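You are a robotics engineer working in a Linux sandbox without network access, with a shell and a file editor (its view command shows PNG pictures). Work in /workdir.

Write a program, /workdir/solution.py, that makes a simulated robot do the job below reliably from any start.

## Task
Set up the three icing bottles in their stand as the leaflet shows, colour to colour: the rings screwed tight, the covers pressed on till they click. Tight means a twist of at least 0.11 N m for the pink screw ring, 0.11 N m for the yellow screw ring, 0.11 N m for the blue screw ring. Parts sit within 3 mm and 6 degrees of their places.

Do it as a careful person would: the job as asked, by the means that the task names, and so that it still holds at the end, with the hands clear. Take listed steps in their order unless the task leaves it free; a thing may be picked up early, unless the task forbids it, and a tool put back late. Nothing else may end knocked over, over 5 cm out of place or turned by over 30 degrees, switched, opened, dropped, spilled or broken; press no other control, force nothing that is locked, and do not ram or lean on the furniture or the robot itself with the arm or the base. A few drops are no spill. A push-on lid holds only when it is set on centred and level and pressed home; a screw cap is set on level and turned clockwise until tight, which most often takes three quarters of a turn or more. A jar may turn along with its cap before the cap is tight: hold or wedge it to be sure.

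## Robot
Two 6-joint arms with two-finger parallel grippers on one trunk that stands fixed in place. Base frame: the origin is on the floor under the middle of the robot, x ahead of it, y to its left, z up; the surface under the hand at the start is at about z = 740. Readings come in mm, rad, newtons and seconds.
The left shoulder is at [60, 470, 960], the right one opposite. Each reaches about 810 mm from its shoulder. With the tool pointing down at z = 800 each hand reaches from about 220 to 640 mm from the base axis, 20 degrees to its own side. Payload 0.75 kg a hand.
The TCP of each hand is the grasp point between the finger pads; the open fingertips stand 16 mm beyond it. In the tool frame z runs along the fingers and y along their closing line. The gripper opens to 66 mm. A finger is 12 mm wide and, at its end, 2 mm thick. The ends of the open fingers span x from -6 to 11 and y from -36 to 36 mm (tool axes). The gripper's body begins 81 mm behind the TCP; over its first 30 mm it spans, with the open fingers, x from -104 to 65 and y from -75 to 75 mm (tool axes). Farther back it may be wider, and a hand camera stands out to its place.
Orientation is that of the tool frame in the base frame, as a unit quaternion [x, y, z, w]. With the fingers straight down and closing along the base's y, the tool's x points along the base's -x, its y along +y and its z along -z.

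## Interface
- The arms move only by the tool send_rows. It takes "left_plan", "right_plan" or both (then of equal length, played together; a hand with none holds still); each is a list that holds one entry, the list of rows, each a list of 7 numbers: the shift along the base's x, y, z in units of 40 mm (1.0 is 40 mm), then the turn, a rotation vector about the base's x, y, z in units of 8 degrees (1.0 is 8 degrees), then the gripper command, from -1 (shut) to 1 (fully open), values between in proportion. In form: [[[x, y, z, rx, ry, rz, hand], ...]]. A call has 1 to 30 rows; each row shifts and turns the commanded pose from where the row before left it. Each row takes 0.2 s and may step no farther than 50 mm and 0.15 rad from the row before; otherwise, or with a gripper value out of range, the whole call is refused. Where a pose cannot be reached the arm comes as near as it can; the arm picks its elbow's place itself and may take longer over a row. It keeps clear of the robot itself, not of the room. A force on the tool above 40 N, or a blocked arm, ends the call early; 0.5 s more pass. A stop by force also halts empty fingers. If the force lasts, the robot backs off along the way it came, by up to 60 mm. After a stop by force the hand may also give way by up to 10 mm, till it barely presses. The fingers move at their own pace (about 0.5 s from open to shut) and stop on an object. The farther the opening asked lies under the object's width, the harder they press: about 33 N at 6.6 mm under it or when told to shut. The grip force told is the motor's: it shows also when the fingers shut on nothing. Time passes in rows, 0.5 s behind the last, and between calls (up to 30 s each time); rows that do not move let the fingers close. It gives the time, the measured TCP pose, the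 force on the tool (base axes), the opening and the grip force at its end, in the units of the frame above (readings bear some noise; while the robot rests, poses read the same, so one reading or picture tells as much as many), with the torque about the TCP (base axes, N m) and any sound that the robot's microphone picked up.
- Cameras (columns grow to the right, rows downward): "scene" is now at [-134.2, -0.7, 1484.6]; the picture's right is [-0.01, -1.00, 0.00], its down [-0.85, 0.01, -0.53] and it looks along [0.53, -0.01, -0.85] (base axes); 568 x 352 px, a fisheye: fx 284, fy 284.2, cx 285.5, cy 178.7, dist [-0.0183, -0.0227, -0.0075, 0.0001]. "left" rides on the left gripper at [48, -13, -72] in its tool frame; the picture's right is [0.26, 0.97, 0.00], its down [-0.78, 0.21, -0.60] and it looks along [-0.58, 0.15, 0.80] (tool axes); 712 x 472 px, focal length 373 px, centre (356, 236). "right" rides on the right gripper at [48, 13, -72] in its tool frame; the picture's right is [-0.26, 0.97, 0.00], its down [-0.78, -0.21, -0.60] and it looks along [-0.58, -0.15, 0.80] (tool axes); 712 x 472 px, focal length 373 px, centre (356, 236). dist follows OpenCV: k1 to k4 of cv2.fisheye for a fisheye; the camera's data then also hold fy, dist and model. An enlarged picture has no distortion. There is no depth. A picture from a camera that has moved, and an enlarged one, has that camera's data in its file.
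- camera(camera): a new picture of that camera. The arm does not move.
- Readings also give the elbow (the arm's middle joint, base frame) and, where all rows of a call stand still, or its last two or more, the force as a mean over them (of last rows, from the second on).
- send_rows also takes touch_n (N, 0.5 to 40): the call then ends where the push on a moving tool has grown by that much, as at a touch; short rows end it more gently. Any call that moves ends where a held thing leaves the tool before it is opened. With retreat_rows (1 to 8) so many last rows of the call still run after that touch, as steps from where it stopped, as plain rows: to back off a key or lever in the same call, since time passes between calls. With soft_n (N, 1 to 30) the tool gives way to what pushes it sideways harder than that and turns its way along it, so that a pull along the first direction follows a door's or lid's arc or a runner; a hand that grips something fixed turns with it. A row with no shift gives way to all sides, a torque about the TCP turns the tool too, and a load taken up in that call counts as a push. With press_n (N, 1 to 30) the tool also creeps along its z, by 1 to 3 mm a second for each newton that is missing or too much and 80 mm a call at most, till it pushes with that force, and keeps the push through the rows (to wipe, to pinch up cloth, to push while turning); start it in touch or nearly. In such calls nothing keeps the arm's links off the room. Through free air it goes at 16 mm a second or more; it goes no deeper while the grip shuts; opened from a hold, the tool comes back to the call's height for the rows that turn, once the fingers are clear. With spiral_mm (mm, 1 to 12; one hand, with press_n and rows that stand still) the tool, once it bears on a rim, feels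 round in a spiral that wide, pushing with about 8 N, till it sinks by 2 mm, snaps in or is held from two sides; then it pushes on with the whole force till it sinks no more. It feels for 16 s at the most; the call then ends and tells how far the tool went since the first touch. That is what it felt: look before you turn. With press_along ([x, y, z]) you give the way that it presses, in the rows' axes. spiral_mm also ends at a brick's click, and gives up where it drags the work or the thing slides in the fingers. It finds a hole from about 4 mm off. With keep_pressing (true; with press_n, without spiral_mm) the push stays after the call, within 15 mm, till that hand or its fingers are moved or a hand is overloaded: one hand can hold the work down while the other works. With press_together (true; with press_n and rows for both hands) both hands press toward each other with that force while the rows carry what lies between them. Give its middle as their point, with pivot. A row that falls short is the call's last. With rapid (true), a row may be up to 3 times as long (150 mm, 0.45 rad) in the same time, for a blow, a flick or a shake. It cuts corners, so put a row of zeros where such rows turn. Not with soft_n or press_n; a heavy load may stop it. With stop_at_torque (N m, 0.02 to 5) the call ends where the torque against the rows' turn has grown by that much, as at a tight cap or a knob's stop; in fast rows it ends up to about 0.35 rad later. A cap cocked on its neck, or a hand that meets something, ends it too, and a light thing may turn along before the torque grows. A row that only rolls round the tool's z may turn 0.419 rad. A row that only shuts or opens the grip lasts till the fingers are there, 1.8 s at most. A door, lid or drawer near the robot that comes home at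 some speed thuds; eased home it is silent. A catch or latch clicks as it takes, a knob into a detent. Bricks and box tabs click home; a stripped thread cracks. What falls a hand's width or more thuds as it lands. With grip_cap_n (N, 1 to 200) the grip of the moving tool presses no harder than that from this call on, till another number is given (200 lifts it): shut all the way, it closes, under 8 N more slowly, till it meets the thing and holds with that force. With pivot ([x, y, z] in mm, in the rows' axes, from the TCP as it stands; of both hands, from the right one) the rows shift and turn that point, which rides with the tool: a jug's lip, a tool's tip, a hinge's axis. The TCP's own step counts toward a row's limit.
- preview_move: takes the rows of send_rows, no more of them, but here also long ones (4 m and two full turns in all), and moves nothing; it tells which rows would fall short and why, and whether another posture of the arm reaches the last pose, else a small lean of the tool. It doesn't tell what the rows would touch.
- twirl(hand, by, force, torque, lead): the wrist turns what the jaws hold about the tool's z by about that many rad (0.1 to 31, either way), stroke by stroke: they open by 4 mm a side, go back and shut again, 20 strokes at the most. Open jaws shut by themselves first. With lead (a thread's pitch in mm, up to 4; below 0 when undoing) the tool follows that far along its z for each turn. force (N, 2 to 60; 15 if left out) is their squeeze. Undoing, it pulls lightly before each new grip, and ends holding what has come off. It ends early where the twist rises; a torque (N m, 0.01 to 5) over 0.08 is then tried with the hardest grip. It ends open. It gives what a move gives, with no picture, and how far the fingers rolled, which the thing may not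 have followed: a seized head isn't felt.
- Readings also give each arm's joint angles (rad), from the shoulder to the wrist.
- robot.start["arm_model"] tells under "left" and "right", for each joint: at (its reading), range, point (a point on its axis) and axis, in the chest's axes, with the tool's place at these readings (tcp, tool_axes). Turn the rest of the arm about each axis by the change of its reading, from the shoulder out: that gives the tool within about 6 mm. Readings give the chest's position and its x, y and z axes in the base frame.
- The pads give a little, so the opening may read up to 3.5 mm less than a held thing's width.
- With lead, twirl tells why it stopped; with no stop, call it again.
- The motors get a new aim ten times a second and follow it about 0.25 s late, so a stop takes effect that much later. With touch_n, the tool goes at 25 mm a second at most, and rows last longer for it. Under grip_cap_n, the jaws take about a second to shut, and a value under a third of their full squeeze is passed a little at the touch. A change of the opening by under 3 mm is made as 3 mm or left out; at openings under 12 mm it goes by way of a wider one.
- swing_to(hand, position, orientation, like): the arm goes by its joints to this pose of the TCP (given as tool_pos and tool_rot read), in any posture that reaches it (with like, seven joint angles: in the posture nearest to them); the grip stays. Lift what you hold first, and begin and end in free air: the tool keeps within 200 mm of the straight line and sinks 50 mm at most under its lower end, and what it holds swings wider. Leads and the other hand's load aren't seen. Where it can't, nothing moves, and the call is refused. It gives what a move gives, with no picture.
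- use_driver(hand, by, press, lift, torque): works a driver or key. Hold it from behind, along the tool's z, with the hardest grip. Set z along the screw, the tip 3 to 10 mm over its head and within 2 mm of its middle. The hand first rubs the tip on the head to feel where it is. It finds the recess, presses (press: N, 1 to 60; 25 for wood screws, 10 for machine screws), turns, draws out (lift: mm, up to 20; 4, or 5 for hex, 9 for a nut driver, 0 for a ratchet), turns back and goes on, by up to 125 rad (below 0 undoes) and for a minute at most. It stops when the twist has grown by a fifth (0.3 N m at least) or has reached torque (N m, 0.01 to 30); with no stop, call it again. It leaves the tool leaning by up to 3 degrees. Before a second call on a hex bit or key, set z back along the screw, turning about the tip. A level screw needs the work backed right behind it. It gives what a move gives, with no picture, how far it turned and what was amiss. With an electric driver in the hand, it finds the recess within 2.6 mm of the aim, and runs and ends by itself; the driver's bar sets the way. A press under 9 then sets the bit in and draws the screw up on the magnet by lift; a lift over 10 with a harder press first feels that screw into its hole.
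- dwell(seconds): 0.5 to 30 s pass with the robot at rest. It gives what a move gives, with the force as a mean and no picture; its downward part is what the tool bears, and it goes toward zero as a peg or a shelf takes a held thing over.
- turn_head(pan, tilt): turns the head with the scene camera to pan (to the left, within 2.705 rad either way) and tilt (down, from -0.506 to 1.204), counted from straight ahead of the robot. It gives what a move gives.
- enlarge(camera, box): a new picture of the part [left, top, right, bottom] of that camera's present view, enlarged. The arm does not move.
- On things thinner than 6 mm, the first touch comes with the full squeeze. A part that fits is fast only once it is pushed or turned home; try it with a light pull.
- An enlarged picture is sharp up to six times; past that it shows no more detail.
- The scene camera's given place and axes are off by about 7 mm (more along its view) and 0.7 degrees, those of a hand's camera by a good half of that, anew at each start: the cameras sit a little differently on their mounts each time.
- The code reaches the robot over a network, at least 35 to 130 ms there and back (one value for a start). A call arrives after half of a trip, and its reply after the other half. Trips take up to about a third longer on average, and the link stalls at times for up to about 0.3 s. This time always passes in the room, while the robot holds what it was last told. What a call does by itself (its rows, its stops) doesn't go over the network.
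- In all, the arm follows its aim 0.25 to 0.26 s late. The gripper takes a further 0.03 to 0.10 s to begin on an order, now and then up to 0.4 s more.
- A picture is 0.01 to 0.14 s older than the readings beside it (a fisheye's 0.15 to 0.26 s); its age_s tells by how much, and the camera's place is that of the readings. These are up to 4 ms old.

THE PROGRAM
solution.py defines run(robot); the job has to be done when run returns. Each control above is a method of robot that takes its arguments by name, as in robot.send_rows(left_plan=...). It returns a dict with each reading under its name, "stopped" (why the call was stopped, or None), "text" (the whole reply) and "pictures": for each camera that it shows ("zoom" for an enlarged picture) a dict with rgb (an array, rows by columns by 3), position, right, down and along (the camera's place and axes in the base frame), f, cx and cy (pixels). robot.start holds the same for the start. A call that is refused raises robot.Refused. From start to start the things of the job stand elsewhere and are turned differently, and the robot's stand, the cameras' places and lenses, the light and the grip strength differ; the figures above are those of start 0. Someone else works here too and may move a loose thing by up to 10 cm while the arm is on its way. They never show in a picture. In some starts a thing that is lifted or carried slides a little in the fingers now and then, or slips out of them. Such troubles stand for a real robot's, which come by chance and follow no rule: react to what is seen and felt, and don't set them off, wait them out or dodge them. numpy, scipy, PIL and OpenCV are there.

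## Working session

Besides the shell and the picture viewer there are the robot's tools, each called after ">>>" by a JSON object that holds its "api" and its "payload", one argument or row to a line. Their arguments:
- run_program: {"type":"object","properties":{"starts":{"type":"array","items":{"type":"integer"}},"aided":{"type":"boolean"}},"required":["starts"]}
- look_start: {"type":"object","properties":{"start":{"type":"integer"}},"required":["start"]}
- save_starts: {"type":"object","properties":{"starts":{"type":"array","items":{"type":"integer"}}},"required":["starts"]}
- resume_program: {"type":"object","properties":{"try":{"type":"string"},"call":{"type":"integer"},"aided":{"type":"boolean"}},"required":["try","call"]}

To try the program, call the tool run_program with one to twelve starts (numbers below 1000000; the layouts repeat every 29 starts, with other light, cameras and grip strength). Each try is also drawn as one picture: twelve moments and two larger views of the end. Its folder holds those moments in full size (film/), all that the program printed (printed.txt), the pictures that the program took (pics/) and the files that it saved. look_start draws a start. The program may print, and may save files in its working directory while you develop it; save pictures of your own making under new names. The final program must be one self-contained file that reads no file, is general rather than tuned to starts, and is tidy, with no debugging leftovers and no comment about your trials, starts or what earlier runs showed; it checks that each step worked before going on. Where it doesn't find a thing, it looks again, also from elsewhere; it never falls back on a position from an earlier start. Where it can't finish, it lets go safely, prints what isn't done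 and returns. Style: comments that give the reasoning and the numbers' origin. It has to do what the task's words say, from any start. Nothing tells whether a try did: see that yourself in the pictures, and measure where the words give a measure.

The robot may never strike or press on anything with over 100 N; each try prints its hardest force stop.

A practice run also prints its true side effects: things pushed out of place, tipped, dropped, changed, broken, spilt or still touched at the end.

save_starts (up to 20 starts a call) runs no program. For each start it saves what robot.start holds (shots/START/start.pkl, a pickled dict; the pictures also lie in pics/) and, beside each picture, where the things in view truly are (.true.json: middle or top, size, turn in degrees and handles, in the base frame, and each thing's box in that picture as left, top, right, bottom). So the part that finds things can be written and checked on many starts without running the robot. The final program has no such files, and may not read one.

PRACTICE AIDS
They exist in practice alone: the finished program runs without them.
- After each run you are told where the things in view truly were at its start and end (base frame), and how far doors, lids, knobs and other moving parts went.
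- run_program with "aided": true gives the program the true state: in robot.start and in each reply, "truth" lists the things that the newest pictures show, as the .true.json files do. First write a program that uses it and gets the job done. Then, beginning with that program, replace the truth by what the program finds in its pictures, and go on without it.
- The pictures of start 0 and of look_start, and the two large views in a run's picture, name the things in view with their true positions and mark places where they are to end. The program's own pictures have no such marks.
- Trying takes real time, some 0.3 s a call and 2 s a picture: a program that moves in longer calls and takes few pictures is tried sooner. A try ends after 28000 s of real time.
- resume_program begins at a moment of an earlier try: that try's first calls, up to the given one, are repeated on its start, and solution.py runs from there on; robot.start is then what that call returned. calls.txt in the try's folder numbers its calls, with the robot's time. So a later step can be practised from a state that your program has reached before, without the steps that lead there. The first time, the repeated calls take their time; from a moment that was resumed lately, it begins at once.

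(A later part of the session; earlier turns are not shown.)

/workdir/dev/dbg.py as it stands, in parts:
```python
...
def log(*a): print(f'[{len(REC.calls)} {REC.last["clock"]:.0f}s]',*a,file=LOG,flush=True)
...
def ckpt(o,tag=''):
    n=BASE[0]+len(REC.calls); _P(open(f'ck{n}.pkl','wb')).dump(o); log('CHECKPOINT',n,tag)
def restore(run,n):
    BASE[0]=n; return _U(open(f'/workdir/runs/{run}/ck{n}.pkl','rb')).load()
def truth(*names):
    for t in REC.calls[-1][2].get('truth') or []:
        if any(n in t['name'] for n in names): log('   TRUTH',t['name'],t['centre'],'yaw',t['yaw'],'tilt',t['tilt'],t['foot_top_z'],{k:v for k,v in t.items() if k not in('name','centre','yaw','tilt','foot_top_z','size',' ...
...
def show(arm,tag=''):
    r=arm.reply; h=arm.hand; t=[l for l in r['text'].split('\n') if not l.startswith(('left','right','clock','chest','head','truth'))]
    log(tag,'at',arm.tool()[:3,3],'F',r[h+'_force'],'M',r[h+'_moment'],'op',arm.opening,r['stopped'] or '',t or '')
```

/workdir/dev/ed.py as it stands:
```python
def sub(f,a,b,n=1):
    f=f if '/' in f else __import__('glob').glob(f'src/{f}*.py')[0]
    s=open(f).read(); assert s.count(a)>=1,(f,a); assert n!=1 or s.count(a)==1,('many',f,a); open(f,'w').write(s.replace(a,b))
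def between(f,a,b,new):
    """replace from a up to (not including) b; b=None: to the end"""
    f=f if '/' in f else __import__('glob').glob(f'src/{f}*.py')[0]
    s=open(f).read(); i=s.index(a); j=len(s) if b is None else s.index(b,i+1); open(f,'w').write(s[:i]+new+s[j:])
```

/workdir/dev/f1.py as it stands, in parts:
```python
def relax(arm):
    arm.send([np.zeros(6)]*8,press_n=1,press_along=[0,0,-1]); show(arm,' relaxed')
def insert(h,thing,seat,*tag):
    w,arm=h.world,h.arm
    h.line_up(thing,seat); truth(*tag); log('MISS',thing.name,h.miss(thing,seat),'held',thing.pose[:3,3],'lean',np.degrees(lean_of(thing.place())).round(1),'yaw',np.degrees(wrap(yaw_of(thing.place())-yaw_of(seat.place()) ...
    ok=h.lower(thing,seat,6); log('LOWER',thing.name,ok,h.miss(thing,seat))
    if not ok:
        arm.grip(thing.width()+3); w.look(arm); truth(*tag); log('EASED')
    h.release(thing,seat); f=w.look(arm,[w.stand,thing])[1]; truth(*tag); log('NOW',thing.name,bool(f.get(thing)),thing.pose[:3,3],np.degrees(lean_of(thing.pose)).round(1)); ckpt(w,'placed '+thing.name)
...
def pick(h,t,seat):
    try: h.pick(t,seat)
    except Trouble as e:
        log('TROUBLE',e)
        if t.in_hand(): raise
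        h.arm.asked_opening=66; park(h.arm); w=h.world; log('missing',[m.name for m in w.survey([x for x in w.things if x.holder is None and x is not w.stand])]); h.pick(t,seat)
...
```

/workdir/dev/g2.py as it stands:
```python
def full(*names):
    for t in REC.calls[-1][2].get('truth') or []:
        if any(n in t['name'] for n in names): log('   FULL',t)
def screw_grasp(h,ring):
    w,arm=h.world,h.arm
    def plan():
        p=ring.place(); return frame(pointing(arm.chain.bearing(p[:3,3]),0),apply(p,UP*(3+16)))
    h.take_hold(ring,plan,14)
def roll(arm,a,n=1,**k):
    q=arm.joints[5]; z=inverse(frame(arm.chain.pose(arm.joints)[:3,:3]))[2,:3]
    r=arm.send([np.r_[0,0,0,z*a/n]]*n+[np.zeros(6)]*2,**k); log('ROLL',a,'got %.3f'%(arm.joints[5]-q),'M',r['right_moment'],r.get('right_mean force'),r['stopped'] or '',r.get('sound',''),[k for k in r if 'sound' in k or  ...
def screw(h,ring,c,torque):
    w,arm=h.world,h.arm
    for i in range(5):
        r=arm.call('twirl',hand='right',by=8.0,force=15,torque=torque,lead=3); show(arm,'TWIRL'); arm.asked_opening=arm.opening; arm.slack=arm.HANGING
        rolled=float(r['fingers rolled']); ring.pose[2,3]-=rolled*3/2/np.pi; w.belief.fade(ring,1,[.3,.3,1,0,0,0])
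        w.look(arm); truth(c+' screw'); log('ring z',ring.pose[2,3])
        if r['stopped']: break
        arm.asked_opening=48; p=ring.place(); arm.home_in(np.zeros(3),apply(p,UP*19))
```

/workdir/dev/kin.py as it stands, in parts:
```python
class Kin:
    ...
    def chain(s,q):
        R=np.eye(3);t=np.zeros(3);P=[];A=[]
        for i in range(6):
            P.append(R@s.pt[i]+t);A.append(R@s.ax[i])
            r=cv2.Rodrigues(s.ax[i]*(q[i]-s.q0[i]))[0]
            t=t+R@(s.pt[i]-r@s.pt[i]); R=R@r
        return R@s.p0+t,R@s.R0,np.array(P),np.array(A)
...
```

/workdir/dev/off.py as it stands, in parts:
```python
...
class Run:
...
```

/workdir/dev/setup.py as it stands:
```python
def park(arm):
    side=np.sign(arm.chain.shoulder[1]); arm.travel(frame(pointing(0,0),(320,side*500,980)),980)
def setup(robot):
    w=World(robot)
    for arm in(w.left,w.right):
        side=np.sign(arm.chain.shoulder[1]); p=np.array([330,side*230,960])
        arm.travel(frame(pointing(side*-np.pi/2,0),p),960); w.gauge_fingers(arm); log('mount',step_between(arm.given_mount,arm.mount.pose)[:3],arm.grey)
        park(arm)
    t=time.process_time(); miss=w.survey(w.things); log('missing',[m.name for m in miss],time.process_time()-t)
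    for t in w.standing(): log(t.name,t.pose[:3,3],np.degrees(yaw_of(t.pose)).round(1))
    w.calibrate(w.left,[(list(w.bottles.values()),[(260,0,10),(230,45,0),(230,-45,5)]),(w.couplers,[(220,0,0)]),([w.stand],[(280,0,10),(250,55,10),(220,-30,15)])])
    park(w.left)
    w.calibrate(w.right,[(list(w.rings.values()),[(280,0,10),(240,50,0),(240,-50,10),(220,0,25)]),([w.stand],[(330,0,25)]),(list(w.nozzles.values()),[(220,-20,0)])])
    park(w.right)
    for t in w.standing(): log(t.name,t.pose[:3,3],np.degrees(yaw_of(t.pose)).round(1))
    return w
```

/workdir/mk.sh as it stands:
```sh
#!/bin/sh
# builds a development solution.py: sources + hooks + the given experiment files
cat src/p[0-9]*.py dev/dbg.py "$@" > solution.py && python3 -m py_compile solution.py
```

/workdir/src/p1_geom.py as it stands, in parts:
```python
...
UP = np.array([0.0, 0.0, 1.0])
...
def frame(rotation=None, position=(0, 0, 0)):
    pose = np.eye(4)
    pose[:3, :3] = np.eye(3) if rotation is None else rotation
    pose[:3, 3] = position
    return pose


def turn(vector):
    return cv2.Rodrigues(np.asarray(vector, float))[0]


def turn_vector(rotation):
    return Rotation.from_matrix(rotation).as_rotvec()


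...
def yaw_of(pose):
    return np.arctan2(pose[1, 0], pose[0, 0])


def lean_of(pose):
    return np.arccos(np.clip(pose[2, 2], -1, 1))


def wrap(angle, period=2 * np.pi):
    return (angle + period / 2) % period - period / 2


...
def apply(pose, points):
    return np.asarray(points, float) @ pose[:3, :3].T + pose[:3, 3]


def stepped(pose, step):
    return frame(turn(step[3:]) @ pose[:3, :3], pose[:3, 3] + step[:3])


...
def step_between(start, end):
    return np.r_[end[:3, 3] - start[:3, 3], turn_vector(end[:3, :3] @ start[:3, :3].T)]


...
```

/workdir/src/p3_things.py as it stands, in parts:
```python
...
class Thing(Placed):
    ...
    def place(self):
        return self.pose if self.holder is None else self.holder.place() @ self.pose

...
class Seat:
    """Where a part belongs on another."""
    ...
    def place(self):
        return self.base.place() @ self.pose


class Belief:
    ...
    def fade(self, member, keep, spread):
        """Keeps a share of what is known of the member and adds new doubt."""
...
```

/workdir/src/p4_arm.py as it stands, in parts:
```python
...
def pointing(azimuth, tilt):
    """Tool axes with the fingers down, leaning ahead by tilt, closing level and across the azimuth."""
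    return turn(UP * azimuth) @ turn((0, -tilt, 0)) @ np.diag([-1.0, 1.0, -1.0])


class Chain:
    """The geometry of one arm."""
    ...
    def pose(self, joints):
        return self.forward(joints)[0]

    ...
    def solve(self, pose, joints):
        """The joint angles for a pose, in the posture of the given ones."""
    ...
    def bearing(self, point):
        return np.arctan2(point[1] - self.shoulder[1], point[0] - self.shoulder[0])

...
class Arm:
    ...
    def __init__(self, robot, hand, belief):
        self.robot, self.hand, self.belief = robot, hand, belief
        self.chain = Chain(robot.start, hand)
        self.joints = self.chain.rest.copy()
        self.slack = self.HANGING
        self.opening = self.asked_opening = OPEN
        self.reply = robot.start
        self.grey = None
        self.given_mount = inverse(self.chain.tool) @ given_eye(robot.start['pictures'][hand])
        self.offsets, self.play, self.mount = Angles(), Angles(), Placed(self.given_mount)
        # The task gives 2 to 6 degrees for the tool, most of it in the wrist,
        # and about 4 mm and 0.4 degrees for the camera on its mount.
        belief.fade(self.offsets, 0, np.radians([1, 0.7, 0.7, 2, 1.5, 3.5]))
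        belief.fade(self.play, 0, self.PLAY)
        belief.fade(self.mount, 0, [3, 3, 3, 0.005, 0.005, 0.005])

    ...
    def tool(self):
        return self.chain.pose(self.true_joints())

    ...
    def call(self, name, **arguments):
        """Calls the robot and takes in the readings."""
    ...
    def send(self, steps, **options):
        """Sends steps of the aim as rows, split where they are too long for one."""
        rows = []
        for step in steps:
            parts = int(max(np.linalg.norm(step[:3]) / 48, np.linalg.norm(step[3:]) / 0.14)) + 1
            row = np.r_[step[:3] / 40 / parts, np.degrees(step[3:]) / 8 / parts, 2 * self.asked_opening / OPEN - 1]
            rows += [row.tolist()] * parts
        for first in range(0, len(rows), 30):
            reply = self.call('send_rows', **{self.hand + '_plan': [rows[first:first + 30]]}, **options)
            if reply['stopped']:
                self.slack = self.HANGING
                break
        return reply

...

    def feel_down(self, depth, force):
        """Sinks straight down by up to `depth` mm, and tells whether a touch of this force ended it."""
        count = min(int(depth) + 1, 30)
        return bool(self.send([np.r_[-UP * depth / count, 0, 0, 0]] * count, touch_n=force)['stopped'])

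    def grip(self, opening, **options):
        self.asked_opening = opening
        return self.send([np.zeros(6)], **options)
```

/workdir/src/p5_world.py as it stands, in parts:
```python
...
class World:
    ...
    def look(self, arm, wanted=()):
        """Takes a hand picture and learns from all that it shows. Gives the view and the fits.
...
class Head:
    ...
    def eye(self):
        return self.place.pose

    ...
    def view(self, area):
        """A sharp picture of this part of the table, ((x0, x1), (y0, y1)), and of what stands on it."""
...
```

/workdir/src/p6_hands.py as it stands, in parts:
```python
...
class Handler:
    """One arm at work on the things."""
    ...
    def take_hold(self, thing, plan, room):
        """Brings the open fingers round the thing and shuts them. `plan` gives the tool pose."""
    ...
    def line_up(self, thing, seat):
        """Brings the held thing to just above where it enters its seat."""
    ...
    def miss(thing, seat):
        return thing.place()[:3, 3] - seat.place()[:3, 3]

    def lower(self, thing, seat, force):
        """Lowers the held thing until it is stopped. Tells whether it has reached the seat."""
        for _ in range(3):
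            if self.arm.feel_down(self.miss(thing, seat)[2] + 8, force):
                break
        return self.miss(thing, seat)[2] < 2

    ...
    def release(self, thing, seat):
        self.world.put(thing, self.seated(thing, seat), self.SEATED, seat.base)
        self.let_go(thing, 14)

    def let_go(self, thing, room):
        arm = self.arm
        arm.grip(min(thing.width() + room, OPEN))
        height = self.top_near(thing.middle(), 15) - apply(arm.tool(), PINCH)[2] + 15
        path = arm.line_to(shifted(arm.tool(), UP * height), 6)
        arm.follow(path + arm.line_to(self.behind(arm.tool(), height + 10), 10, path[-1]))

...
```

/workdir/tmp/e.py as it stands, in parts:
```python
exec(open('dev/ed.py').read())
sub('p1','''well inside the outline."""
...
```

```bash
cd /workdir && cat > dev/g4.py <<'E'
def roll(arm,a,n=None,still=0,**k):
    q=arm.joints[5]; z=arm.chain.pose(arm.joints+arm.slack)[:3,2]; n=n or int(abs(a)/.139)+1
    r=arm.send([np.r_[0,0,0,z*a/n]]*n+[np.zeros(6)]*still,**k)
    log('ROLL %.2f got %.3f'%(a,arm.joints[5]-q),'at',arm.tool()[:3,3].round(1),'lean %.1f'%np.degrees(np.pi-lean_of(arm.tool())),'F',r['right_force'],'M',r['right_moment'],r['stopped'] or '',[(k,r[k]) for k in r if 'sound' in k or 'heard' in k] or '')
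    return arm.joints[5]-q
def main(robot):
    w=restore('022_start0',493); h=Handler(w,w.right); arm=w.right; ring=w.rings['blue']
    for r in w.rings.values(): r.pose[2,3]=80
    h.let_go(ring,14)
    def plan():
        p=ring.place(); return frame(pointing(arm.chain.bearing(p[:3,3]),0),apply(p,UP*11))
    h.take_hold(ring,plan,12); truth('blue screw'); arm.grip(42); log('q6',arm.joints[5]); total=0
    for i in range(4):
        roll(arm,-2.7-arm.joints[5]); arm.grip(0)
        total+=roll(arm,5.4 if i<3 else 1.6); w.belief.fade(ring,1,[.3,.3,3,0,0,0]); ring.pose[2,3]=80-total*3/2/np.pi; w.look(arm); truth('blue screw','blue icing'); log('total',total,'z',ring.pose[2,3])
        if i<3: arm.grip(42)
    ckpt(w,'nearly tight')
    for i in range(40):
        total+=roll(arm,.06,2); log('total',total)
        if i%2: arm.view(); truth('blue screw','blue icing','stand')
        if abs(arm.reply['right_moment'][2])>.7 or 'crack' in arm.reply['text']: show(arm,'END'); break
    roll(arm,-.06,2); arm.grip(42); arm.view(); truth('blue screw','blue icing','stand'); h.let_go(ring,14)
    t=w.covers['blue']; seat=Seat(w.bottles['blue'],(0,0,90),9)
    pick(h,t,seat); truth('blue nozzle cover'); h.line_up(t,seat); truth('blue nozzle cover'); log('MISS',h.miss(t,seat),'lean',np.degrees(lean_of(t.place()))); ckpt(w,'above cover')
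    h.lower(t,seat,5); log('LOWER',h.miss(t,seat)); arm.view(); truth('blue nozzle cover')
    for f in (8,14,20,28):
        arm.send([np.zeros(6)]*10,press_n=f,press_along=[0,0,-1]); show(arm,f'PRESS {f}'); log(h.miss(t,seat)); arm.view(); truth('blue nozzle cover','blue icing')
    relax(arm); h.release(t,seat); w.look(arm); truth('blue nozzle cover'); full('blue nozzle cover')
E
./mk.sh dev/setup.py dev/f1.py dev/g2.py dev/g4.py
```

```text
(no output)
```

>>> {"api": "resume_program", "payload": {
  "try": "022_start0",
  "call": 493,
  "aided": true
}}

```text
start 0: the program ran to its end; ended at 991 s after 115 calls; force stops 0; side effects: none; picture: runs/025_start0/film.png
truly, at the start (base frame, mm): bottle stand middle [525.0, 107.0, 760.0], turned -98.0 degrees; pink icing bottle middle [605.0, 407.0, 795.0], turned -96.0 degrees; white coupler middle [497.0, 488.0, 759.0], turned -96.0 degrees; silver nozzle middle [473.0, -243.0, 771.0], turned -90.0 degrees; yellow icing bottle middle [598.0, 338.0, 795.0], turned -96.0 degrees; white coupler middle [490.0, 419.0, 759.0], turned -96.0 degrees; gold nozzle middle [473.0, -103.0, 771.0], turned -90.0 degrees; blue icing bottle middle [611.0, 477.0, 795.0], turned -96.0 degrees; white coupler middle [483.0, 349.0, 759.0], turned -96.0 degrees; black nozzle middle [473.0, -173.0, 771.0], turned -90.0 degrees; pink screw ring middle [548.0, -103.0, 767.0], turned 90.0 degrees; pink nozzle cover middle [623.0, -173.0, 772.0], turned 90.0 degrees; yellow screw ring middle [548.0, -173.0, 767.0], turned 90.0 degrees; yellow nozzle cover middle [623.0, -243.0, 772.0], turned 90.0 degrees; blue screw ring middle [548.0, -243.0, 767.0], turned 90.0 degrees; blue nozzle cover middle [623.0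, -103.0, 772.0], turned 90.0 degrees
truly, at the end (base frame, mm): bottle stand middle [316.0, -195.0, 760.0], turned 117.0 degrees; pink icing bottle middle [352.0, -266.0, 795.0], turned 117.0 degrees; silver nozzle middle [353.0, -266.0, 856.0], turned 144.0 degrees; yellow icing bottle middle [316.0, -195.0, 795.0], turned 116.0 degrees; blue icing bottle middle [280.0, -123.0, 795.0], turned 27.0 degrees; pink screw ring middle [352.0, -266.0, 847.0], turned -37.0 degrees; pink nozzle cover middle [637.0, -282.0, 772.0], turned 124.0 degrees; yellow screw ring middle [316.0, -195.0, 847.0], turned -33.0 degrees; yellow nozzle cover middle [675.0, -340.0, 772.0], turned 124.0 degrees; blue screw ring middle [280.0, -123.0, 839.0], turned -160.0 degrees; blue nozzle cover middle [599.0, -223.0, 772.0], turned 123.0 degrees; bottle board middle [551.0, 413.0, 747.0], turned -96.0 degrees; red tea towel middle [567.0, 646.0, 763.0], its own corners [[450.0, 716.0, 775.0], [475.0, 564.0, 793.0], [669.0, 574.0, 779.0], [686.0, 711.0, 756.0]], 21% lying open; blue washing tub middle [568.0, 642.0, 772.0], turned -90.0 degrees; teal t-shirt middle [630.0, -510.0, 775.0], its own corners (two of the hem, then the upper outer ends) [[710.0, -510.0, 742.0], [635.0, -530.0, 741.0], [627.0, -422.0, 741.0], [691.0, -579.0, 743.0]], the middle of its top edge [548.0, -477.0, 741.0], 16% lying open; nozzle board middle [575.0, -324.0, 747.0], turned -56.0 degrees
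EXC TypeError("'NoneType' object is not subscriptable")
```

```bash
cd /workdir && grep -v sight runs/025_start0/log.txt | grep -v "bottle stand\|\] total" | cut -c1-200 | head -90
```

```text
[1 831s]  grip 46.8 -> 47.0 0.1 F [-0.9, -1.5, 1.5] at [ 316.9  -126.86  851.58]  
[2 835s]  move r 12 at [ 300.1 -148.7  913.1] err [-0.   0.6  2.9] dq [  1   0 -10   0  14  -2] F [3.8, 6.0, -0.5] op 47.0 
[3 837s]  move r 3 at [ 297.2 -152.   919.7] err [-1.9 -2.2 -0.5] dq [ 2  0  2 -4 12  7] F [4.0, 5.4, 0.3] op 44.0 
[4 837s] look right [ 297.14 -151.96  919.97] off [ 0.42  0.07  0.14 -1.4  -0.07  4.45] play [-0.01 -0.22 -0.26 -0.42  0.47  0.42] mount [ 3.03 -0.27 -1.63] [-0.28 -0.04  0.37]
[5 842s]  move r 14 at [ 313.5 -131.9  860.9] err [-2.5 -4.2 -3.5] dq [-3  4  6  4 11 -8] F [0.7, 1.6, 2.4] op 44.0 
[9 847s]  home [-2.7 -4.4 14.6] -> [-0.1 -0.8 -0.1] 4 calls
[10 847s] look right [ 316.69 -128.07  846.1 ] off [ 0.41  0.07  0.14 -1.4  -0.07  4.44] play [-0.31  0.14 -0.17 -1.85 -1.17  0.51] mount [ 3.03 -0.26 -1.63] [-0.28 -0.04  0.37]
[11 848s]  grip 0 -> 31.0 33.0 F [-2.9, -2.3, 3.9] at [ 317.41 -127.12  846.13]  
[11 848s]    TRUTH blue screw ring [317.0, -127.0, 847.0] yaw 131.0 tilt 1 [834.0, 860.0] 
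[12 850s]  grip 42 -> 42.0 0.0 F [-0.5, 0.3, 0.6] at [ 318.59 -126.54  846.  ]  
[12 850s] q6 -0.08869533620063005
[13 854s] ROLL -2.61 got -2.608 at [ 319.8 -127.1  846.7] lean 5.1 F [-4.3, -5.0, -1.2] M [0.14, -0.04, -0.05]  
[14 855s]  grip 0 -> 31.0 33.3 F [-2.4, -3.0, 1.5] at [ 319.68 -126.71  846.87]  
[16 864s] ROLL 5.40 got 5.367 at [ 318.3 -123.4  844.5] lean 6.6 F [1.4, 4.1, 8.3] M [-0.06, 0.15, 0.07]  
[17 864s] look right [ 318.59 -123.22  844.71] off [ 0.46  0.07  0.13 -1.55 -0.08  4.58] play [ 0.13 -0.36 -0.25 -0.36 -0.51  1.89] mount [ 3.03 -0.58 -1.69] [-0.45 -0.02  0.32]
[17 864s]    TRUTH blue icing bottle [316.0, -127.0, 795.0] yaw 178.0 tilt 1 [754.0, 837.0] 
[17 864s]    TRUTH blue screw ring [317.0, -127.0, 844.0] yaw 179.0 tilt 1 [831.0, 857.0] 
[18 866s]  grip 42 -> 42.1 0.1 F [2.4, 3.2, 0.9] at [ 319.37 -124.27  844.44]  
[20 875s] ROLL -5.38 got -5.349 at [ 318.9 -127.9  834.4] lean 7.9 F [5.3, 5.2, -1.6] M [-0.16, 0.08, 0.02]  
[21 876s]  grip 0 -> 29.1 32.7 F [3.7, 4.8, -0.1] at [ 317.53 -126.17  836.21]  
[23 885s] ROLL 5.40 got 5.342 at [ 316.2 -119.9  839.6] lean 8.3 F [4.5, 9.6, 0.0] M [0.28, 0.01, 0.12]  
[24 885s] look right [ 316.19 -119.89  839.57] off [ 0.46  0.07  0.13 -1.55 -0.08  4.58] play [ 0. -0. -0. -0. -0.  0.] mount [ 3.03 -0.58 -1.69] [-0.45 -0.02  0.32]
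[24 885s]    TRUTH blue icing bottle [313.0, -127.0, 799.0] yaw 177.0 tilt 3 [757.0, 841.0] 
[24 885s]    TRUTH blue screw ring [315.0, -126.0, 845.0] yaw -111.0 tilt 3 [832.0, 859.0] 
[25 886s]  grip 42 -> 41.7 0.0 F [2.0, 4.3, -1.3] at [ 318.85 -124.27  838.59]  
[27 896s] ROLL -5.38 got -5.342 at [ 318.4 -127.8  833.5] lean 10.3 F [3.4, 4.5, -1.9] M [-0.08, 0.04, 0.02]  
[28 897s]  grip 0 -> 29.5 33.6 F [2.3, 6.0, -0.3] at [ 316.87 -125.31  836.06]  
[30 906s] ROLL 5.40 got 5.311 at [ 313.8 -119.4  841.3] lean 10.5 F [1.3, 10.1, 1.5] M [0.65, -0.14, 0.78]  
[31 906s] look right [ 313.82 -119.38  841.26] off [ 0.46  0.07  0.13 -1.55 -0.08  4.58] play [ 0. -0. -0. -0. -0.  0.] mount [ 3.03 -0.58 -1.69] [-0.45 -0.02  0.32]
[31 906s]    TRUTH blue icing bottle [310.0, -114.0, 801.0] yaw 18.0 tilt 9 [758.0, 845.0] 
[31 906s]    TRUTH blue screw ring [317.0, -112.0, 846.0] yaw -87.0 tilt 9 [830.0, 862.0] 
[32 910s]  grip 42 -> 41.2 0.0 F [-2.9, 1.6, 2.0] at [ 310.76 -117.41  841.  ]  
[34 919s] ROLL -5.32 got -5.313 at [ 317.9 -128.   833.1] lean 12.3 F [4.3, 4.3, -1.0] M [-0.15, 0.06, 0.06]  
[35 920s]  grip 0 -> 0.0 24.6 F [1.8, 3.9, -1.8] at [ 317.8  -128.    833.03]  
[36 924s] ROLL 1.60 got 1.639 at [ 319.7 -127.2  846.3] lean 14.0 F [-3.6, -6.1, -0.5] M [0.16, -0.09, 0.0]  
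[37 924s] look right [ 319.69 -127.16  846.34] off [ 0.46  0.07  0.13 -1.55 -0.08  4.58] play [ 0. -0. -0. -0. -0.  0.] mount [ 3.03 -0.58 -1.69] [-0.45 -0.02  0.32]
[37 924s]    TRUTH blue icing bottle [280.0, -123.0, 795.0] yaw 27.0 tilt 0 [754.0, 836.0] 
[37 924s]    TRUTH blue screw ring [280.0, -123.0, 839.0] yaw -160.0 tilt 0 [827.0, 852.0] 
[37 924s] CHECKPOINT 530 nearly tight
[38 925s] ROLL 0.06 got 0.055 at [ 320.  -127.   846.5] lean 14.0 F [-3.4, -4.8, -0.5] M [0.12, -0.08, 0.02]  
[39 926s] ROLL 0.06 got 0.062 at [ 320.4 -127.3  846.4] lean 14.0 F [-2.8, -4.4, 0.8] M [0.17, -0.06, -0.02]  
[40 926s]    TRUTH blue icing bottle [280.0, -123.0, 795.0] yaw 27.0 tilt 0 [754.0, 836.0] 
[40 926s]    TRUTH blue screw ring [280.0, -123.0, 839.0] yaw -160.0 tilt 0 [827.0, 852.0] 
[41 927s] ROLL 0.06 got 0.057 at [ 320.6 -127.   846.4] lean 14.0 F [-1.4, -3.9, 1.1] M [0.0, 0.01, 0.04]  
[42 928s] ROLL 0.06 got 0.061 at [ 320.6 -126.9  846. ] lean 14.1 F [-3.6, -3.8, 0.8] M [0.1, -0.03, 0.01]  
[43 928s]    TRUTH blue icing bottle [280.0, -123.0, 795.0] yaw 27.0 tilt 0 [754.0, 836.0] 
[43 928s]    TRUTH blue screw ring [280.0, -123.0, 839.0] yaw -160.0 tilt 0 [827.0, 852.0] 
[44 929s] ROLL 0.06 got 0.062 at [ 321.1 -127.   846.1] lean 14.1 F [-1.8, -3.3, 0.2] M [0.11, -0.04, 0.04]  
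[45 930s] ROLL 0.06 got 0.062 at [ 321.1 -127.1  846.1] lean 14.1 F [-1.9, -3.6, 0.4] M [0.14, -0.05, 0.01]  
[46 930s]    TRUTH blue icing bottle [280.0, -123.0, 795.0] yaw 27.0 tilt 0 [754.0, 836.0] 
[46 930s]    TRUTH blue screw ring [280.0, -123.0, 839.0] yaw -160.0 tilt 0 [827.0, 852.0] 
[47 932s] ROLL 0.06 got 0.060 at [ 320.6 -126.9  846.1] lean 14.2 F [-4.3, -4.7, 0.9] M [0.16, -0.06, 0.0]  
[48 933s] ROLL 0.06 got 0.063 at [ 320.6 -126.6  846. ] lean 14.2 F [-2.5, -3.3, -0.1] M [0.18, -0.05, -0.01]  
[49 933s]    TRUTH blue icing bottle [280.0, -123.0, 795.0] yaw 27.0 tilt 0 [754.0, 836.0] 
[49 933s]    TRUTH blue screw ring [280.0, -123.0, 839.0] yaw -160.0 tilt 0 [827.0, 852.0] 
[50 934s] ROLL 0.06 got 0.062 at [ 320.5 -126.9  846.1] lean 14.3 F [-2.6, -4.4, 0.1] M [0.18, -0.07, 0.01]  
[51 935s] ROLL 0.06 got 0.060 at [ 320.6 -127.   846.1] lean 14.3 F [-2.7, -2.1, 0.2] M [0.0, 0.03, 0.03]  
[52 935s]    TRUTH blue icing bottle [280.0, -123.0, 795.0] yaw 27.0 tilt 0 [754.0, 836.0] 
[52 935s]    TRUTH blue screw ring [280.0, -123.0, 839.0] yaw -160.0 tilt 0 [827.0, 852.0] 
[53 936s] ROLL 0.06 got 0.063 at [ 320.7 -127.   846.1] lean 14.3 F [1.1, 0.0, 1.2] M [-0.08, 0.05, -0.02]  
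[54 937s] ROLL 0.06 got 0.061 at [ 321.1 -127.6  846.1] lean 14.5 F [0.7, 0.2, 1.1] M [-0.1, 0.07, -0.01]  
[55 937s]    TRUTH blue icing bottle [280.0, -123.0, 795.0] yaw 27.0 tilt 0 [754.0, 836.0] 
[55 937s]    TRUTH blue screw ring [280.0, -123.0, 839.0] yaw -160.0 tilt 0 [827.0, 852.0] 
[56 938s] ROLL 0.06 got 0.054 at [ 321.3 -127.4  845.9] lean 14.4 F [0.6, 0.2, 0.3] M [-0.11, 0.1, 0.01]  
[57 940s] ROLL 0.06 got 0.064 at [ 321.  -127.8  845.9] lean 14.5 F [-2.9, -3.2, -0.4] M [0.13, -0.09, 0.02]  
[58 940s]    TRUTH blue icing bottle [280.0, -123.0, 795.0] yaw 27.0 tilt 0 [754.0, 836.0] 
[58 940s]    TRUTH blue screw ring [280.0, -123.0, 839.0] yaw -160.0 tilt 0 [827.0, 852.0] 
[59 941s] ROLL 0.06 got 0.063 at [ 321.  -127.5  846. ] lean 14.5 F [-1.4, -2.3, 0.4] M [-0.01, 0.01, 0.05]  
[60 942s] ROLL 0.06 got 0.061 at [ 320.  -126.9  845.9] lean 14.6 F [-1.5, -3.2, 0.5] M [0.01, -0.02, -0.01]  
[61 942s]    TRUTH blue icing bottle [280.0, -123.0, 795.0] yaw 27.0 tilt 0 [754.0, 836.0] 
[61 942s]    TRUTH blue screw ring [280.0, -123.0, 839.0] yaw -160.0 tilt 0 [827.0, 852.0] 
[62 943s] ROLL 0.06 got 0.058 at [ 320.  -126.9  845.9] lean 14.6 F [-1.3, -1.0, 0.9] M [-0.09, 0.09, 0.0]  
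[63 944s] ROLL 0.06 got 0.064 at [ 320.1 -127.4  846.4] lean 14.8 F [-1.4, -2.5, 1.0] M [-0.12, 0.1, 0.0]  
[64 944s]    TRUTH blue icing bottle [280.0, -123.0, 795.0] yaw 27.0 tilt 0 [754.0, 836.0] 
[64 944s]    TRUTH blue screw ring [280.0, -123.0, 839.0] yaw -160.0 tilt 0 [827.0, 852.0] 
[65 946s] ROLL 0.06 got 0.065 at [ 320.9 -126.5  846. ] lean 14.5 F [-0.2, -0.4, 0.7] M [0.04, 0.02, 0.02]  
[66 947s] ROLL 0.06 got 0.058 at [ 320.9 -126.9  846.1] lean 14.6 F [-1.0, -2.4, 0.9] M [0.18, -0.07, 0.03]  
[67 947s]    TRUTH blue icing bottle [280.0, -123.0, 795.0] yaw 27.0 tilt 0 [754.0, 836.0] 
[67 947s]    TRUTH blue screw ring [280.0, -123.0, 839.0] yaw -160.0 tilt 0 [827.0, 852.0] 
[68 948s] ROLL 0.06 got 0.061 at [ 320.3 -127.1  846.3] lean 14.8 F [-3.1, -4.3, 0.6] M [0.13, -0.08, -0.01]  
[69 949s] ROLL 0.06 got 0.061 at [ 320.6 -127.2  846.1] lean 14.8 F [-1.4, -2.0, 0.1] M [0.0, 0.02, 0.01]  
[70 949s]    TRUTH blue icing bottle [280.0, -123.0, 795.0] yaw 27.0 tilt 0 [754.0, 836.0] 
[70 949s]    TRUTH blue screw ring [280.0, -123.0, 839.0] yaw -160.0 tilt 0 [827.0, 852.0] 
[71 950s] ROLL 0.06 got 0.059 at [ 320.8 -127.   846.2] lean 14.8 F [-1.7, -2.1, 0.6] M [0.01, 0.0, 0.04]  
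[72 951s] ROLL 0.06 got 0.068 at [ 320.6 -126.8  846.2] lean 14.9 F [-0.1, -0.8, 0.5] M [-0.01, 0.06, -0.04]  
[73 951s]    TRUTH blue icing bottle [280.0, -123.0, 795.0] yaw 27.0 tilt 0 [754.0, 836.0] 
[73 951s]    TRUTH blue screw ring [280.0, -123.0, 839.0] yaw -160.0 tilt 0 [827.0, 852.0] 
[74 952s] ROLL 0.06 got 0.056 at [ 320.6 -126.8  846.1] lean 14.9 F [-0.5, -2.1, 0.7] M [-0.06, 0.05, 0.01]  
[75 954s] ROLL 0.06 got 0.058 at [ 320.7 -126.8  846.1] lean 14.9 F [-1.3, -2.1, 0.9] M [-0.07, 0.02, 0.02]  
[76 954s]    TRUTH blue icing bottle [280.0, -123.0, 795.0] yaw 27.0 tilt 0 [754.0, 836.0] 
```

```bash
cd /workdir && cat > tmp/aim.py <<'E'
exec(open('dev/off.py').read())
R=Run(sys.argv[1]); hand=sys.argv[2]; ch=Chain(R.start,hand)
def read(r): return frame(Rotation.from_quat(r[hand+'_tool_rot']).as_matrix(),r[hand+'_tool_pos'])
aim=read(R.start); out=0
for i,(n,k,r) in enumerate(R.calls):
    if n!='send_rows' or hand+'_plan' not in k: continue
    for row in k[hand+'_plan'][0]:
        aim=stepped(aim,np.r_[np.array(row[:3])*40,np.radians(np.array(row[3:6])*8)])
    q=np.array(r[hand+'_joint angles'])[Chain.JOINTS]
    if r['stopped']: aim=read(r); print(i,'STOP',r['stopped'][:40]); continue
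    d=ch.solve(aim,q)-q
    if out<70 and (i<30 or 55<i): print(i,len(k[hand+'_plan'][0]),np.round(d*1000).astype(int),step_between(read(r),aim)[:3].round(1),[a for a in k if 'plan' not in a]); out+=1
E
python3 tmp/aim.py 020_start0 left
```

```text
2 23 [ 12 -31  35 -23 -50  17] [-0.   0.   0.5] []
3 1 [ 14 -27  33 -25 -48  18] [ 0.1 -0.1  0.1] []
5 1 [ 14 -27  30 -27 -45  18] [ 0.6 -0.2  0.5] []
7 20 [ 15  -3  17 -24 -23  30] [ 0.   0.5 -4.2] []
24 17 [ 11  17  -7 -24 -17  17] [ 4.5 -1.7 -5.4] []
26 14 [  1  18 -23   2   9   4] [ 2.5 -1.8 -3.5] []
28 23 [  8 -44  34 -22 -45   7] [ 1.1 -0.2 12.1] []
57 1 [  5  20 -20 -21   0  24] [ 3.9 -0.7 -5. ] []
58 9 [  5 -25 -21 -18   5  20] [ 8.7 -2.8 21.5] []
59 8 [  5 -28 -21 -10   4  11] [ 7.6 -2.9 21.7] []
61 21 [ 3 19 -8 -9 -1  8] [ 0.6 -1.3 -6.8] []
63 12 [  2  16 -15 -14   1  13] [ 2.6 -0.7 -4.5] []
64 3 [  6  16 -12 -12   1  12] [ 0.9 -1.6 -5.2] []
65 3 [  6  15 -10 -12   1  14] [ 0.6 -1.4 -5.5] []
66 3 [  6  15 -11 -13   2  13] [ 1.  -1.5 -4.4] []
67 3 [  3  16 -12 -12   2   8] [ 1.2 -0.3 -5.6] []
68 3 [  6  18 -17 -12   5  12] [ 0.6 -2.5 -4.9] []
69 3 [  6  19 -18 -12   4  13] [ 1.  -2.9 -5.5] []
71 13 [  4  13 -10 -10   1  10] [ 1.  -1.7 -4. ] []
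72 3 [  1  14 -10  -8   1   7] [ 1.9  0.4 -4.3] []
73 3 [ -1  15 -14  -8   4   7] [ 2.4  0.4 -3.5] []
74 3 [  1  16 -14  -8   3   7] [ 2.3 -0.5 -4.7] []
75 3 [  6  18 -13  -9   2  11] [ 0.2 -2.  -6.4] []
76 3 [  4  16 -13 -10   3  12] [ 0.7 -1.6 -5.3] []
77 3 [  0  19 -16  -7   5   7] [ 2.2 -0.3 -4.9] []
78 3 [  6  18 -20  -9   6  12] [ 1.3 -3.1 -4.3] []
80 12 [  4  19 -17 -14   2  13] [ 1.7 -2.1 -5.2] []
81 3 [  2  16 -15 -14   4   9] [ 2.2 -0.4 -4.4] []
82 3 [  2  15 -14 -12   2  11] [ 2.2 -0.5 -4.6] []
83 3 [  2  17 -16 -13   5  12] [ 2.4 -0.8 -4.3] []
84 3 [  2  18 -19 -11   7  11] [ 2.  -0.6 -5.2] []
85 3 [  2  19 -18 -12   5  12] [ 1.8 -0.7 -6.2] []
86 3 [  6  20 -15 -12   4  15] [ 0.3 -2.3 -6.7] []
87 3 [  5  21 -17 -11   4  14] [ 0.7 -2.2 -6.6] []
89 STOP stopped in row 27 (left hand): the force
90 1 [ 0 -2  3 -3 -4 -2] [0.7 0.  0.4] []
91 14 [  5 -38  29  -5 -18   9] [-2.1 -0.6 12.7] []
93 7 [ 0 13  4  0  0  5] [-1.4  1.4 -8.6] []
95 16 [ 0 13 12 -6 -9  5] [ -2.    2.3 -10.2] []
96 3 [ 5 17 -8 -7 -6  5] [ 0.3 -2.6 -6. ] []
97 3 [ 4 14 -8 -6  4  3] [-0.8 -0.8 -5.5] []
98 3 [ 0 14 -4 -5 -2 -2] [ 0.6  0.7 -6.3] []
99 3 [ 0 16 -2 -5 -6  1] [ 0.3  0.5 -8.3] []
100 3 [ 6 14 -2 -7 -7  6] [-0.7 -1.6 -7.3] []
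102 1 [ 4 14 -2 -3 -7  3] [-0.8 -1.3 -7. ] []
103 24 [ 16 -16  14  17 -15   7] [-9.2 -6.6  2.9] []
105 6 [ 17 -11  -3  22 -13   2] [ -6.6 -11.2   5.7] []
107 1 [  7  -9  -3  10 -14   0] [-1.1 -7.3  5.4] []
108 1 [  2  -9  -3   8 -14   0] [ 0.9 -5.3  5.1] []
109 14 [  3 -18  18   5  -9   5] [-3.6  1.3  3. ] []
111 24 [  1  14   0 -18  -9   4] [ 0.8  2.2 -7.4] []
113 16 [  4  14  12 -22 -18   4] [ -1.6   2.3 -11. ] []
114 3 [ -2  14  12 -22 -19  -1] [ -1.8   4.8 -11.1] []
115 3 [ -3  14  13 -22 -19   0] [ -2.    4.8 -11.5] []
116 3 [ -3  13  15 -22 -18  -1] [ -2.4   4.7 -11.5] []
117 3 [ -1  14  11 -22 -18   1] [ -2.2   3.6 -11.5] []
118 3 [  5  17  12 -22 -18   7] [ -2.2   1.3 -12.1] []
119 3 [  2  14  13 -22 -18   5] [ -2.3   2.4 -11.9] []
121 1 [  2  14  13 -20 -18   5] [ -2.2   2.4 -11.5] []
122 9 [  2 -35   7 -20 -13   5] [ 5.4  2.6 17.9] []
123 8 [  2 -37  10 -19 -17   4] [ 4.3  2.6 18.1] []
125 28 [ 13  -5  47 -25 -53  11] [ -3.6   1.  -11.7] []
127 13 [ 17  -1  37 -32 -43  23] [ -3.   -0.2 -11. ] []
128 3 [ 15  -2  33 -32 -44  24] [-2.  -1.  -8.6] []
129 3 [ 14   0  25 -32 -43  24] [-0.9 -2.2 -7.4] []
130 3 [ 14  -2  28 -32 -42  24] [-1.1 -1.4 -7. ] []
131 3 [ 10  -1  31 -31 -43  18] [ 0.3  0.  -8.5] []
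132 3 [ 12  -1  36 -31 -45  20] [-1.   0.7 -9.5] []
133 3 [ 16  -3  44 -32 -48  25] [ -4.5   0.7 -11.1] []
134 3 [ 16 -10  49 -29 -51  24] [-4.5  0.8 -9.2] []
136 13 [ 13  -9  51 -27 -53  19] [ -3.3   1.8 -11.2] []
142 STOP stopped in row 9 (left hand): the force 
171 STOP stopped in row 10 (left hand): the force
199 STOP stopped in row 17 (left hand): the force
225 STOP stopped in row 18 (left hand): the force
```

```bash
cd /workdir && cat > tmp/aim.py <<'E'
exec(open('dev/off.py').read())
R=Run(sys.argv[1]); hand=sys.argv[2]; ch=Chain(R.start,hand)
def read(r): return frame(Rotation.from_quat(r[hand+'_tool_rot']).as_matrix(),r[hand+'_tool_pos'])
aim=read(R.start); out=0; last=None
for i,(n,k,r) in enumerate(R.calls):
    if n!='send_rows' or hand+'_plan' not in k: continue
    for row in k[hand+'_plan'][0]:
        aim=stepped(aim,np.r_[np.array(row[:3])*40,np.radians(np.array(row[3:6])*8)])
    m=read(r); e=turn_vector(m[:3,:3].T@aim[:3,:3])*1000
    b=ch.bearing(m[:3,3]); eb=turn(-UP*b)@m[:3,:3]@e
    if r['stopped'] or len(k[hand+'_plan'][0])>5: print(i,len(k[hand+'_plan'][0]),'tool',e.round(0),'arm',eb.round(0),'yaw %.0f'%np.degrees(wrap(yaw_of(m)+np.pi-b)),'dz %.0f'%(m[2,3]-(last if last else 0)),'STOP' if r['stopped'] else '')
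    last=m[2,3]
E
python3 tmp/aim.py 020_start0 left | head -70
```

```text
2 23 tool [-49. -11.   2.] arm [ 24. -44.  -1.] yaw -49 dz 978 
7 20 tool [-21.  -9. -10.] arm [ 20. -10.  11.] yaw -5 dz 5 
24 17 tool [-18.  -7.   5.] arm [19. -6. -2.] yaw 3 dz -46 
26 14 tool [-2.  6. -3.] arm [-3.  5.  3.] yaw 52 dz -6 
28 23 tool [-54. -18.   8.] arm [ 25. -52.   0.] yaw -46 dz 1 
30 15 tool [-20.  10.   0.] arm [19. 11. -0.] yaw 5 dz -40 
32 15 tool [-18.  -9.   4.] arm [19. -7. -0.] yaw 6 dz 34 
34 17 tool [-3.  7. -4.] arm [-5.  5.  5.] yaw 65 dz -26 
36 29 tool [-16. -12.   6.] arm [ 15. -13.  -5.] yaw -2 dz 98 
48 20 tool [-17. -10.  -4.] arm [17. -6.  8.] yaw 11 dz -128 
50 16 tool [-23.   1.  -1.] arm [21.  6.  7.] yaw 12 dz -31 
58 9 tool [ -0. -44.  -4.] arm [  8. -43.   5.] yaw 12 dz 10 
59 8 tool [  4. -44.  -1.] arm [  6. -44.   2.] yaw 13 dz 24 
61 21 tool [-9.  3. -1.] arm [6. 7. 3.] yaw 35 dz 23 
63 12 tool [-12.  -4.  -4.] arm [11.  2.  7.] yaw 33 dz -10 
71 13 tool [-7. -3. -3.] arm [6. 1. 5.] yaw 33 dz 21 
80 12 tool [-11.  -3.  -4.] arm [9. 2. 7.] yaw 33 dz 21 
89 30 tool [-10.   5.  -3.] arm [5. 9. 5.] yaw 33 dz -28 STOP
91 14 tool [  3. -18.  -7.] arm [  5. -17.   6.] yaw 35 dz 61 
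93 7 tool [-18.  18.  -3.] arm [ 3. 25.  7.] yaw 35 dz -2 
95 16 tool [-21.  13.   0.] arm [10. 22.  4.] yaw 34 dz -46 
103 24 tool [14. 13. -7.] arm [-19.  -4.   3.] yaw 53 dz 5 
105 6 tool [23.  9. -7.] arm [-22. -14.   1.] yaw 54 dz 1 
109 14 tool [-1.  4. -7.] arm [-4.  2.  7.] yaw 58 dz 45 
111 24 tool [-26.  10.  -0.] arm [27.  8.  1.] yaw -4 dz 6 
113 16 tool [-29.  14.   4.] arm [30. 12. -2.] yaw -3 dz -39 
122 9 tool [-32. -36.   4.] arm [ 30. -38.  -0.] yaw -3 dz 9 
123 8 tool [-33. -37.   3.] arm [ 31. -39.   0.] yaw -3 dz 23 
125 28 tool [-34.  12.   8.] arm [36. -9. -6.] yaw -33 dz 28 
127 13 tool [-38.  18.  -1.] arm [41. -4.  4.] yaw -32 dz -9 
136 13 tool [-36.  12.  -2.] arm [36. -8.  4.] yaw -31 dz 18 
142 30 tool [-40.   4.  -2.] arm [ 36. -16.   5.] yaw -31 dz -3 STOP
146 10 tool [-57. -18.   1.] arm [ 38. -45.   5.] yaw -32 dz 32 
148 20 tool [-27.   6.  -5.] arm [26.  8.  4.] yaw 4 dz -1 
150 16 tool [-23.  17.   0.] arm [22. 18. -0.] yaw 4 dz -43 
158 9 tool [-23. -34.   0.] arm [ 25. -33.   1.] yaw 3 dz 7 
159 8 tool [-25. -39.   0.] arm [ 27. -37.   0.] yaw 3 dz 20 
161 24 tool [-20.  18.  -0.] arm [-1. 27. -0.] yaw 49 dz 36 
163 12 tool [-21.  20.  -2.] arm [ 1. 29.  2.] yaw 44 dz -14 
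171 30 tool [-19.  16.  -0.] arm [ 2. 25. -0.] yaw 46 dz -7 STOP
175 11 tool [-1.  0. -1.] arm [1. 1. 1.] yaw 48 dz 40 
177 24 tool [-27.  20.  -3.] arm [26. 22.  2.] yaw 3 dz -69 
179 13 tool [-28.  14.  -0.] arm [27. 16.  0.] yaw 4 dz -20 
188 9 tool [-23. -23.   2.] arm [ 25. -22.  -2.] yaw 3 dz 16 
189 8 tool [-24. -25.   3.] arm [ 26. -23.  -3.] yaw 3 dz 25 
191 23 tool [-29. -14.   5.] arm [ 29. -13.  -5.] yaw 3 dz 84 
193 12 tool [-28.  19.  -2.] arm [27. 20.  1.] yaw 3 dz -19 
199 20 tool [-27.   8.  -5.] arm [27. 10.  4.] yaw 3 dz -12 STOP
201 11 tool [-26. -14.  -4.] arm [ 27. -13.   3.] yaw 3 dz 41 
203 21 tool [-28.  16.   0.] arm [27. 18. -1.] yaw 4 dz -83 
205 13 tool [-27.  17.  -0.] arm [25. 18. -0.] yaw 4 dz -20 
212 9 tool [-28. -29.  -3.] arm [ 29. -27.   4.] yaw 3 dz 16 
213 8 tool [-29. -30.  -1.] arm [ 30. -28.   2.] yaw 3 dz 25 
215 23 tool [-29.  20.   3.] arm [28. 21. -4.] yaw 3 dz 78 
217 12 tool [-28.  15.   5.] arm [27. 16. -6.] yaw 3 dz -11 
225 22 tool [-28.   6.   2.] arm [27.  7. -3.] yaw 3 dz -14 STOP
227 11 tool [-29. -17.  -2.] arm [ 30. -16.   2.] yaw 3 dz 41 
229 20 tool [-32.  21.   2.] arm [30. 23. -1.] yaw 4 dz -81 
231 13 tool [-26.  21.   5.] arm [25. 22. -4.] yaw 4 dz -21 
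240 9 tool [-26. -26.   5.] arm [ 28. -25.  -2.] yaw 3 dz 16 
241 8 tool [-25. -23.   5.] arm [ 27. -22.  -2.] yaw 3 dz 25 
243 22 tool [-26.  13.   4.] arm [26. 14. -3.] yaw 3 dz 75 
```

```bash
cd /workdir && python3 - <<'E'
exec(open('dev/ed.py').read())
sub('p4','''        self.slack = self.HANGING
        self.opening''','''        self.slack = self.HANGING
        self.aimed_axes = self.chain.tool[:3, :3]
        self.opening''')
sub('p4','''            rows += [row.tolist()] * parts
''','''            rows += [row.tolist()] * parts
            self.aimed_axes = turn(step[3:]) @ self.aimed_axes
''')
sub('p4','''    def feel_down(self''','''    def renew_aim(self):
        """Gives the arm its aim outright, in free air. Rows only ever change it, so it is not known exactly."""
        aim = self.chain.pose(self.joints)
        self.call('swing_to', hand=self.hand, position=aim[:3, 3].tolist(),
                  orientation=Rotation.from_matrix(aim[:3, :3]).as_quat().tolist(),
                  like=np.insert(self.joints, 2, 0).tolist())
        self.aimed_axes, self.slack = aim[:3, :3], self.HANGING

    def feel_down(self''')
s=open('dev/g4.py').read()
s=s.replace("z=arm.chain.pose(arm.joints+arm.slack)[:3,2]; n=n or int(abs(a)/.139)+1","z=arm.aimed_axes[:,2]; n=n or int(abs(a)/.139)+1")
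s=s.replace("    h.let_go(ring,14)\n    def plan","    arm.aimed_axes=np.eye(3); h.let_go(ring,14); show(arm,'before'); arm.renew_aim(); show(arm,'renewed')\n    def plan")
s=s.replace("    ckpt(w,'nearly tight')\n","        if abs(arm.reply['right_moment'][2])>.4 or np.pi-lean_of(arm.tool())>.07: return\n    ckpt(w,'nearly tight')\n")
open('dev/g4.py','w').write(s)
E
./mk.sh dev/setup.py dev/f1.py dev/g2.py dev/g4.py
```

```text
(no output)
```

>>> {"api": "resume_program", "payload": {
  "try": "022_start0",
  "call": 493,
  "aided": true
}}

```text
start 0: the program ran to its end; ended at 1057 s after 156 calls; force stops 0; side effects: none; picture: runs/026_start0/film.png
truly, at the start (base frame, mm): bottle stand middle [525.0, 107.0, 760.0], turned -98.0 degrees; pink icing bottle middle [605.0, 407.0, 795.0], turned -96.0 degrees; white coupler middle [497.0, 488.0, 759.0], turned -96.0 degrees; silver nozzle middle [473.0, -243.0, 771.0], turned -90.0 degrees; yellow icing bottle middle [598.0, 338.0, 795.0], turned -96.0 degrees; white coupler middle [490.0, 419.0, 759.0], turned -96.0 degrees; gold nozzle middle [473.0, -103.0, 771.0], turned -90.0 degrees; blue icing bottle middle [611.0, 477.0, 795.0], turned -96.0 degrees; white coupler middle [483.0, 349.0, 759.0], turned -96.0 degrees; black nozzle middle [473.0, -173.0, 771.0], turned -90.0 degrees; pink screw ring middle [548.0, -103.0, 767.0], turned 90.0 degrees; pink nozzle cover middle [623.0, -173.0, 772.0], turned 90.0 degrees; yellow screw ring middle [548.0, -173.0, 767.0], turned 90.0 degrees; yellow nozzle cover middle [623.0, -243.0, 772.0], turned 90.0 degrees; blue screw ring middle [548.0, -243.0, 767.0], turned 90.0 degrees; blue nozzle cover middle [623.0, -103.0, 772.0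], turned 90.0 degrees
truly, at the end (base frame, mm): bottle stand middle [318.0, -47.0, 760.0], turned -91.0 degrees; pink icing bottle middle [319.0, 34.0, 795.0], turned -91.0 degrees; silver nozzle middle [320.0, 33.0, 856.0], turned -61.0 degrees; yellow icing bottle middle [318.0, -47.0, 795.0], turned -91.0 degrees; gold nozzle middle [317.0, -47.0, 856.0], turned -76.0 degrees; blue icing bottle middle [317.0, -127.0, 795.0], turned 180.0 degrees; pink screw ring middle [319.0, 34.0, 847.0], turned 115.0 degrees; pink nozzle cover middle [623.0, -173.0, 772.0], turned 90.0 degrees; yellow screw ring middle [318.0, -47.0, 847.0], turned 120.0 degrees; yellow nozzle cover middle [623.0, -243.0, 772.0], turned 90.0 degrees; blue screw ring middle [317.0, -127.0, 838.0], turned 132.0 degrees; blue nozzle cover middle [312.0, -123.0, 865.0], turned 82.0 degrees; nozzle board middle [548.0, -173.0, 747.0], turned -90.0 degrees; bottle board middle [551.0, 413.0, 747.0], turned -96.0 degrees; red tea towel middle [567.0, 646.0, 763.0], its own corners [[450.0, 716.0, 775.0], [475.0, 564.0, 793.0], [669.0, 574.0, 779.0], [686.0, 711.0, 756.0]], 21% lying open; blue washing tub middle [568.0, 642.0, 772.0], turned -90.0 degrees
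```

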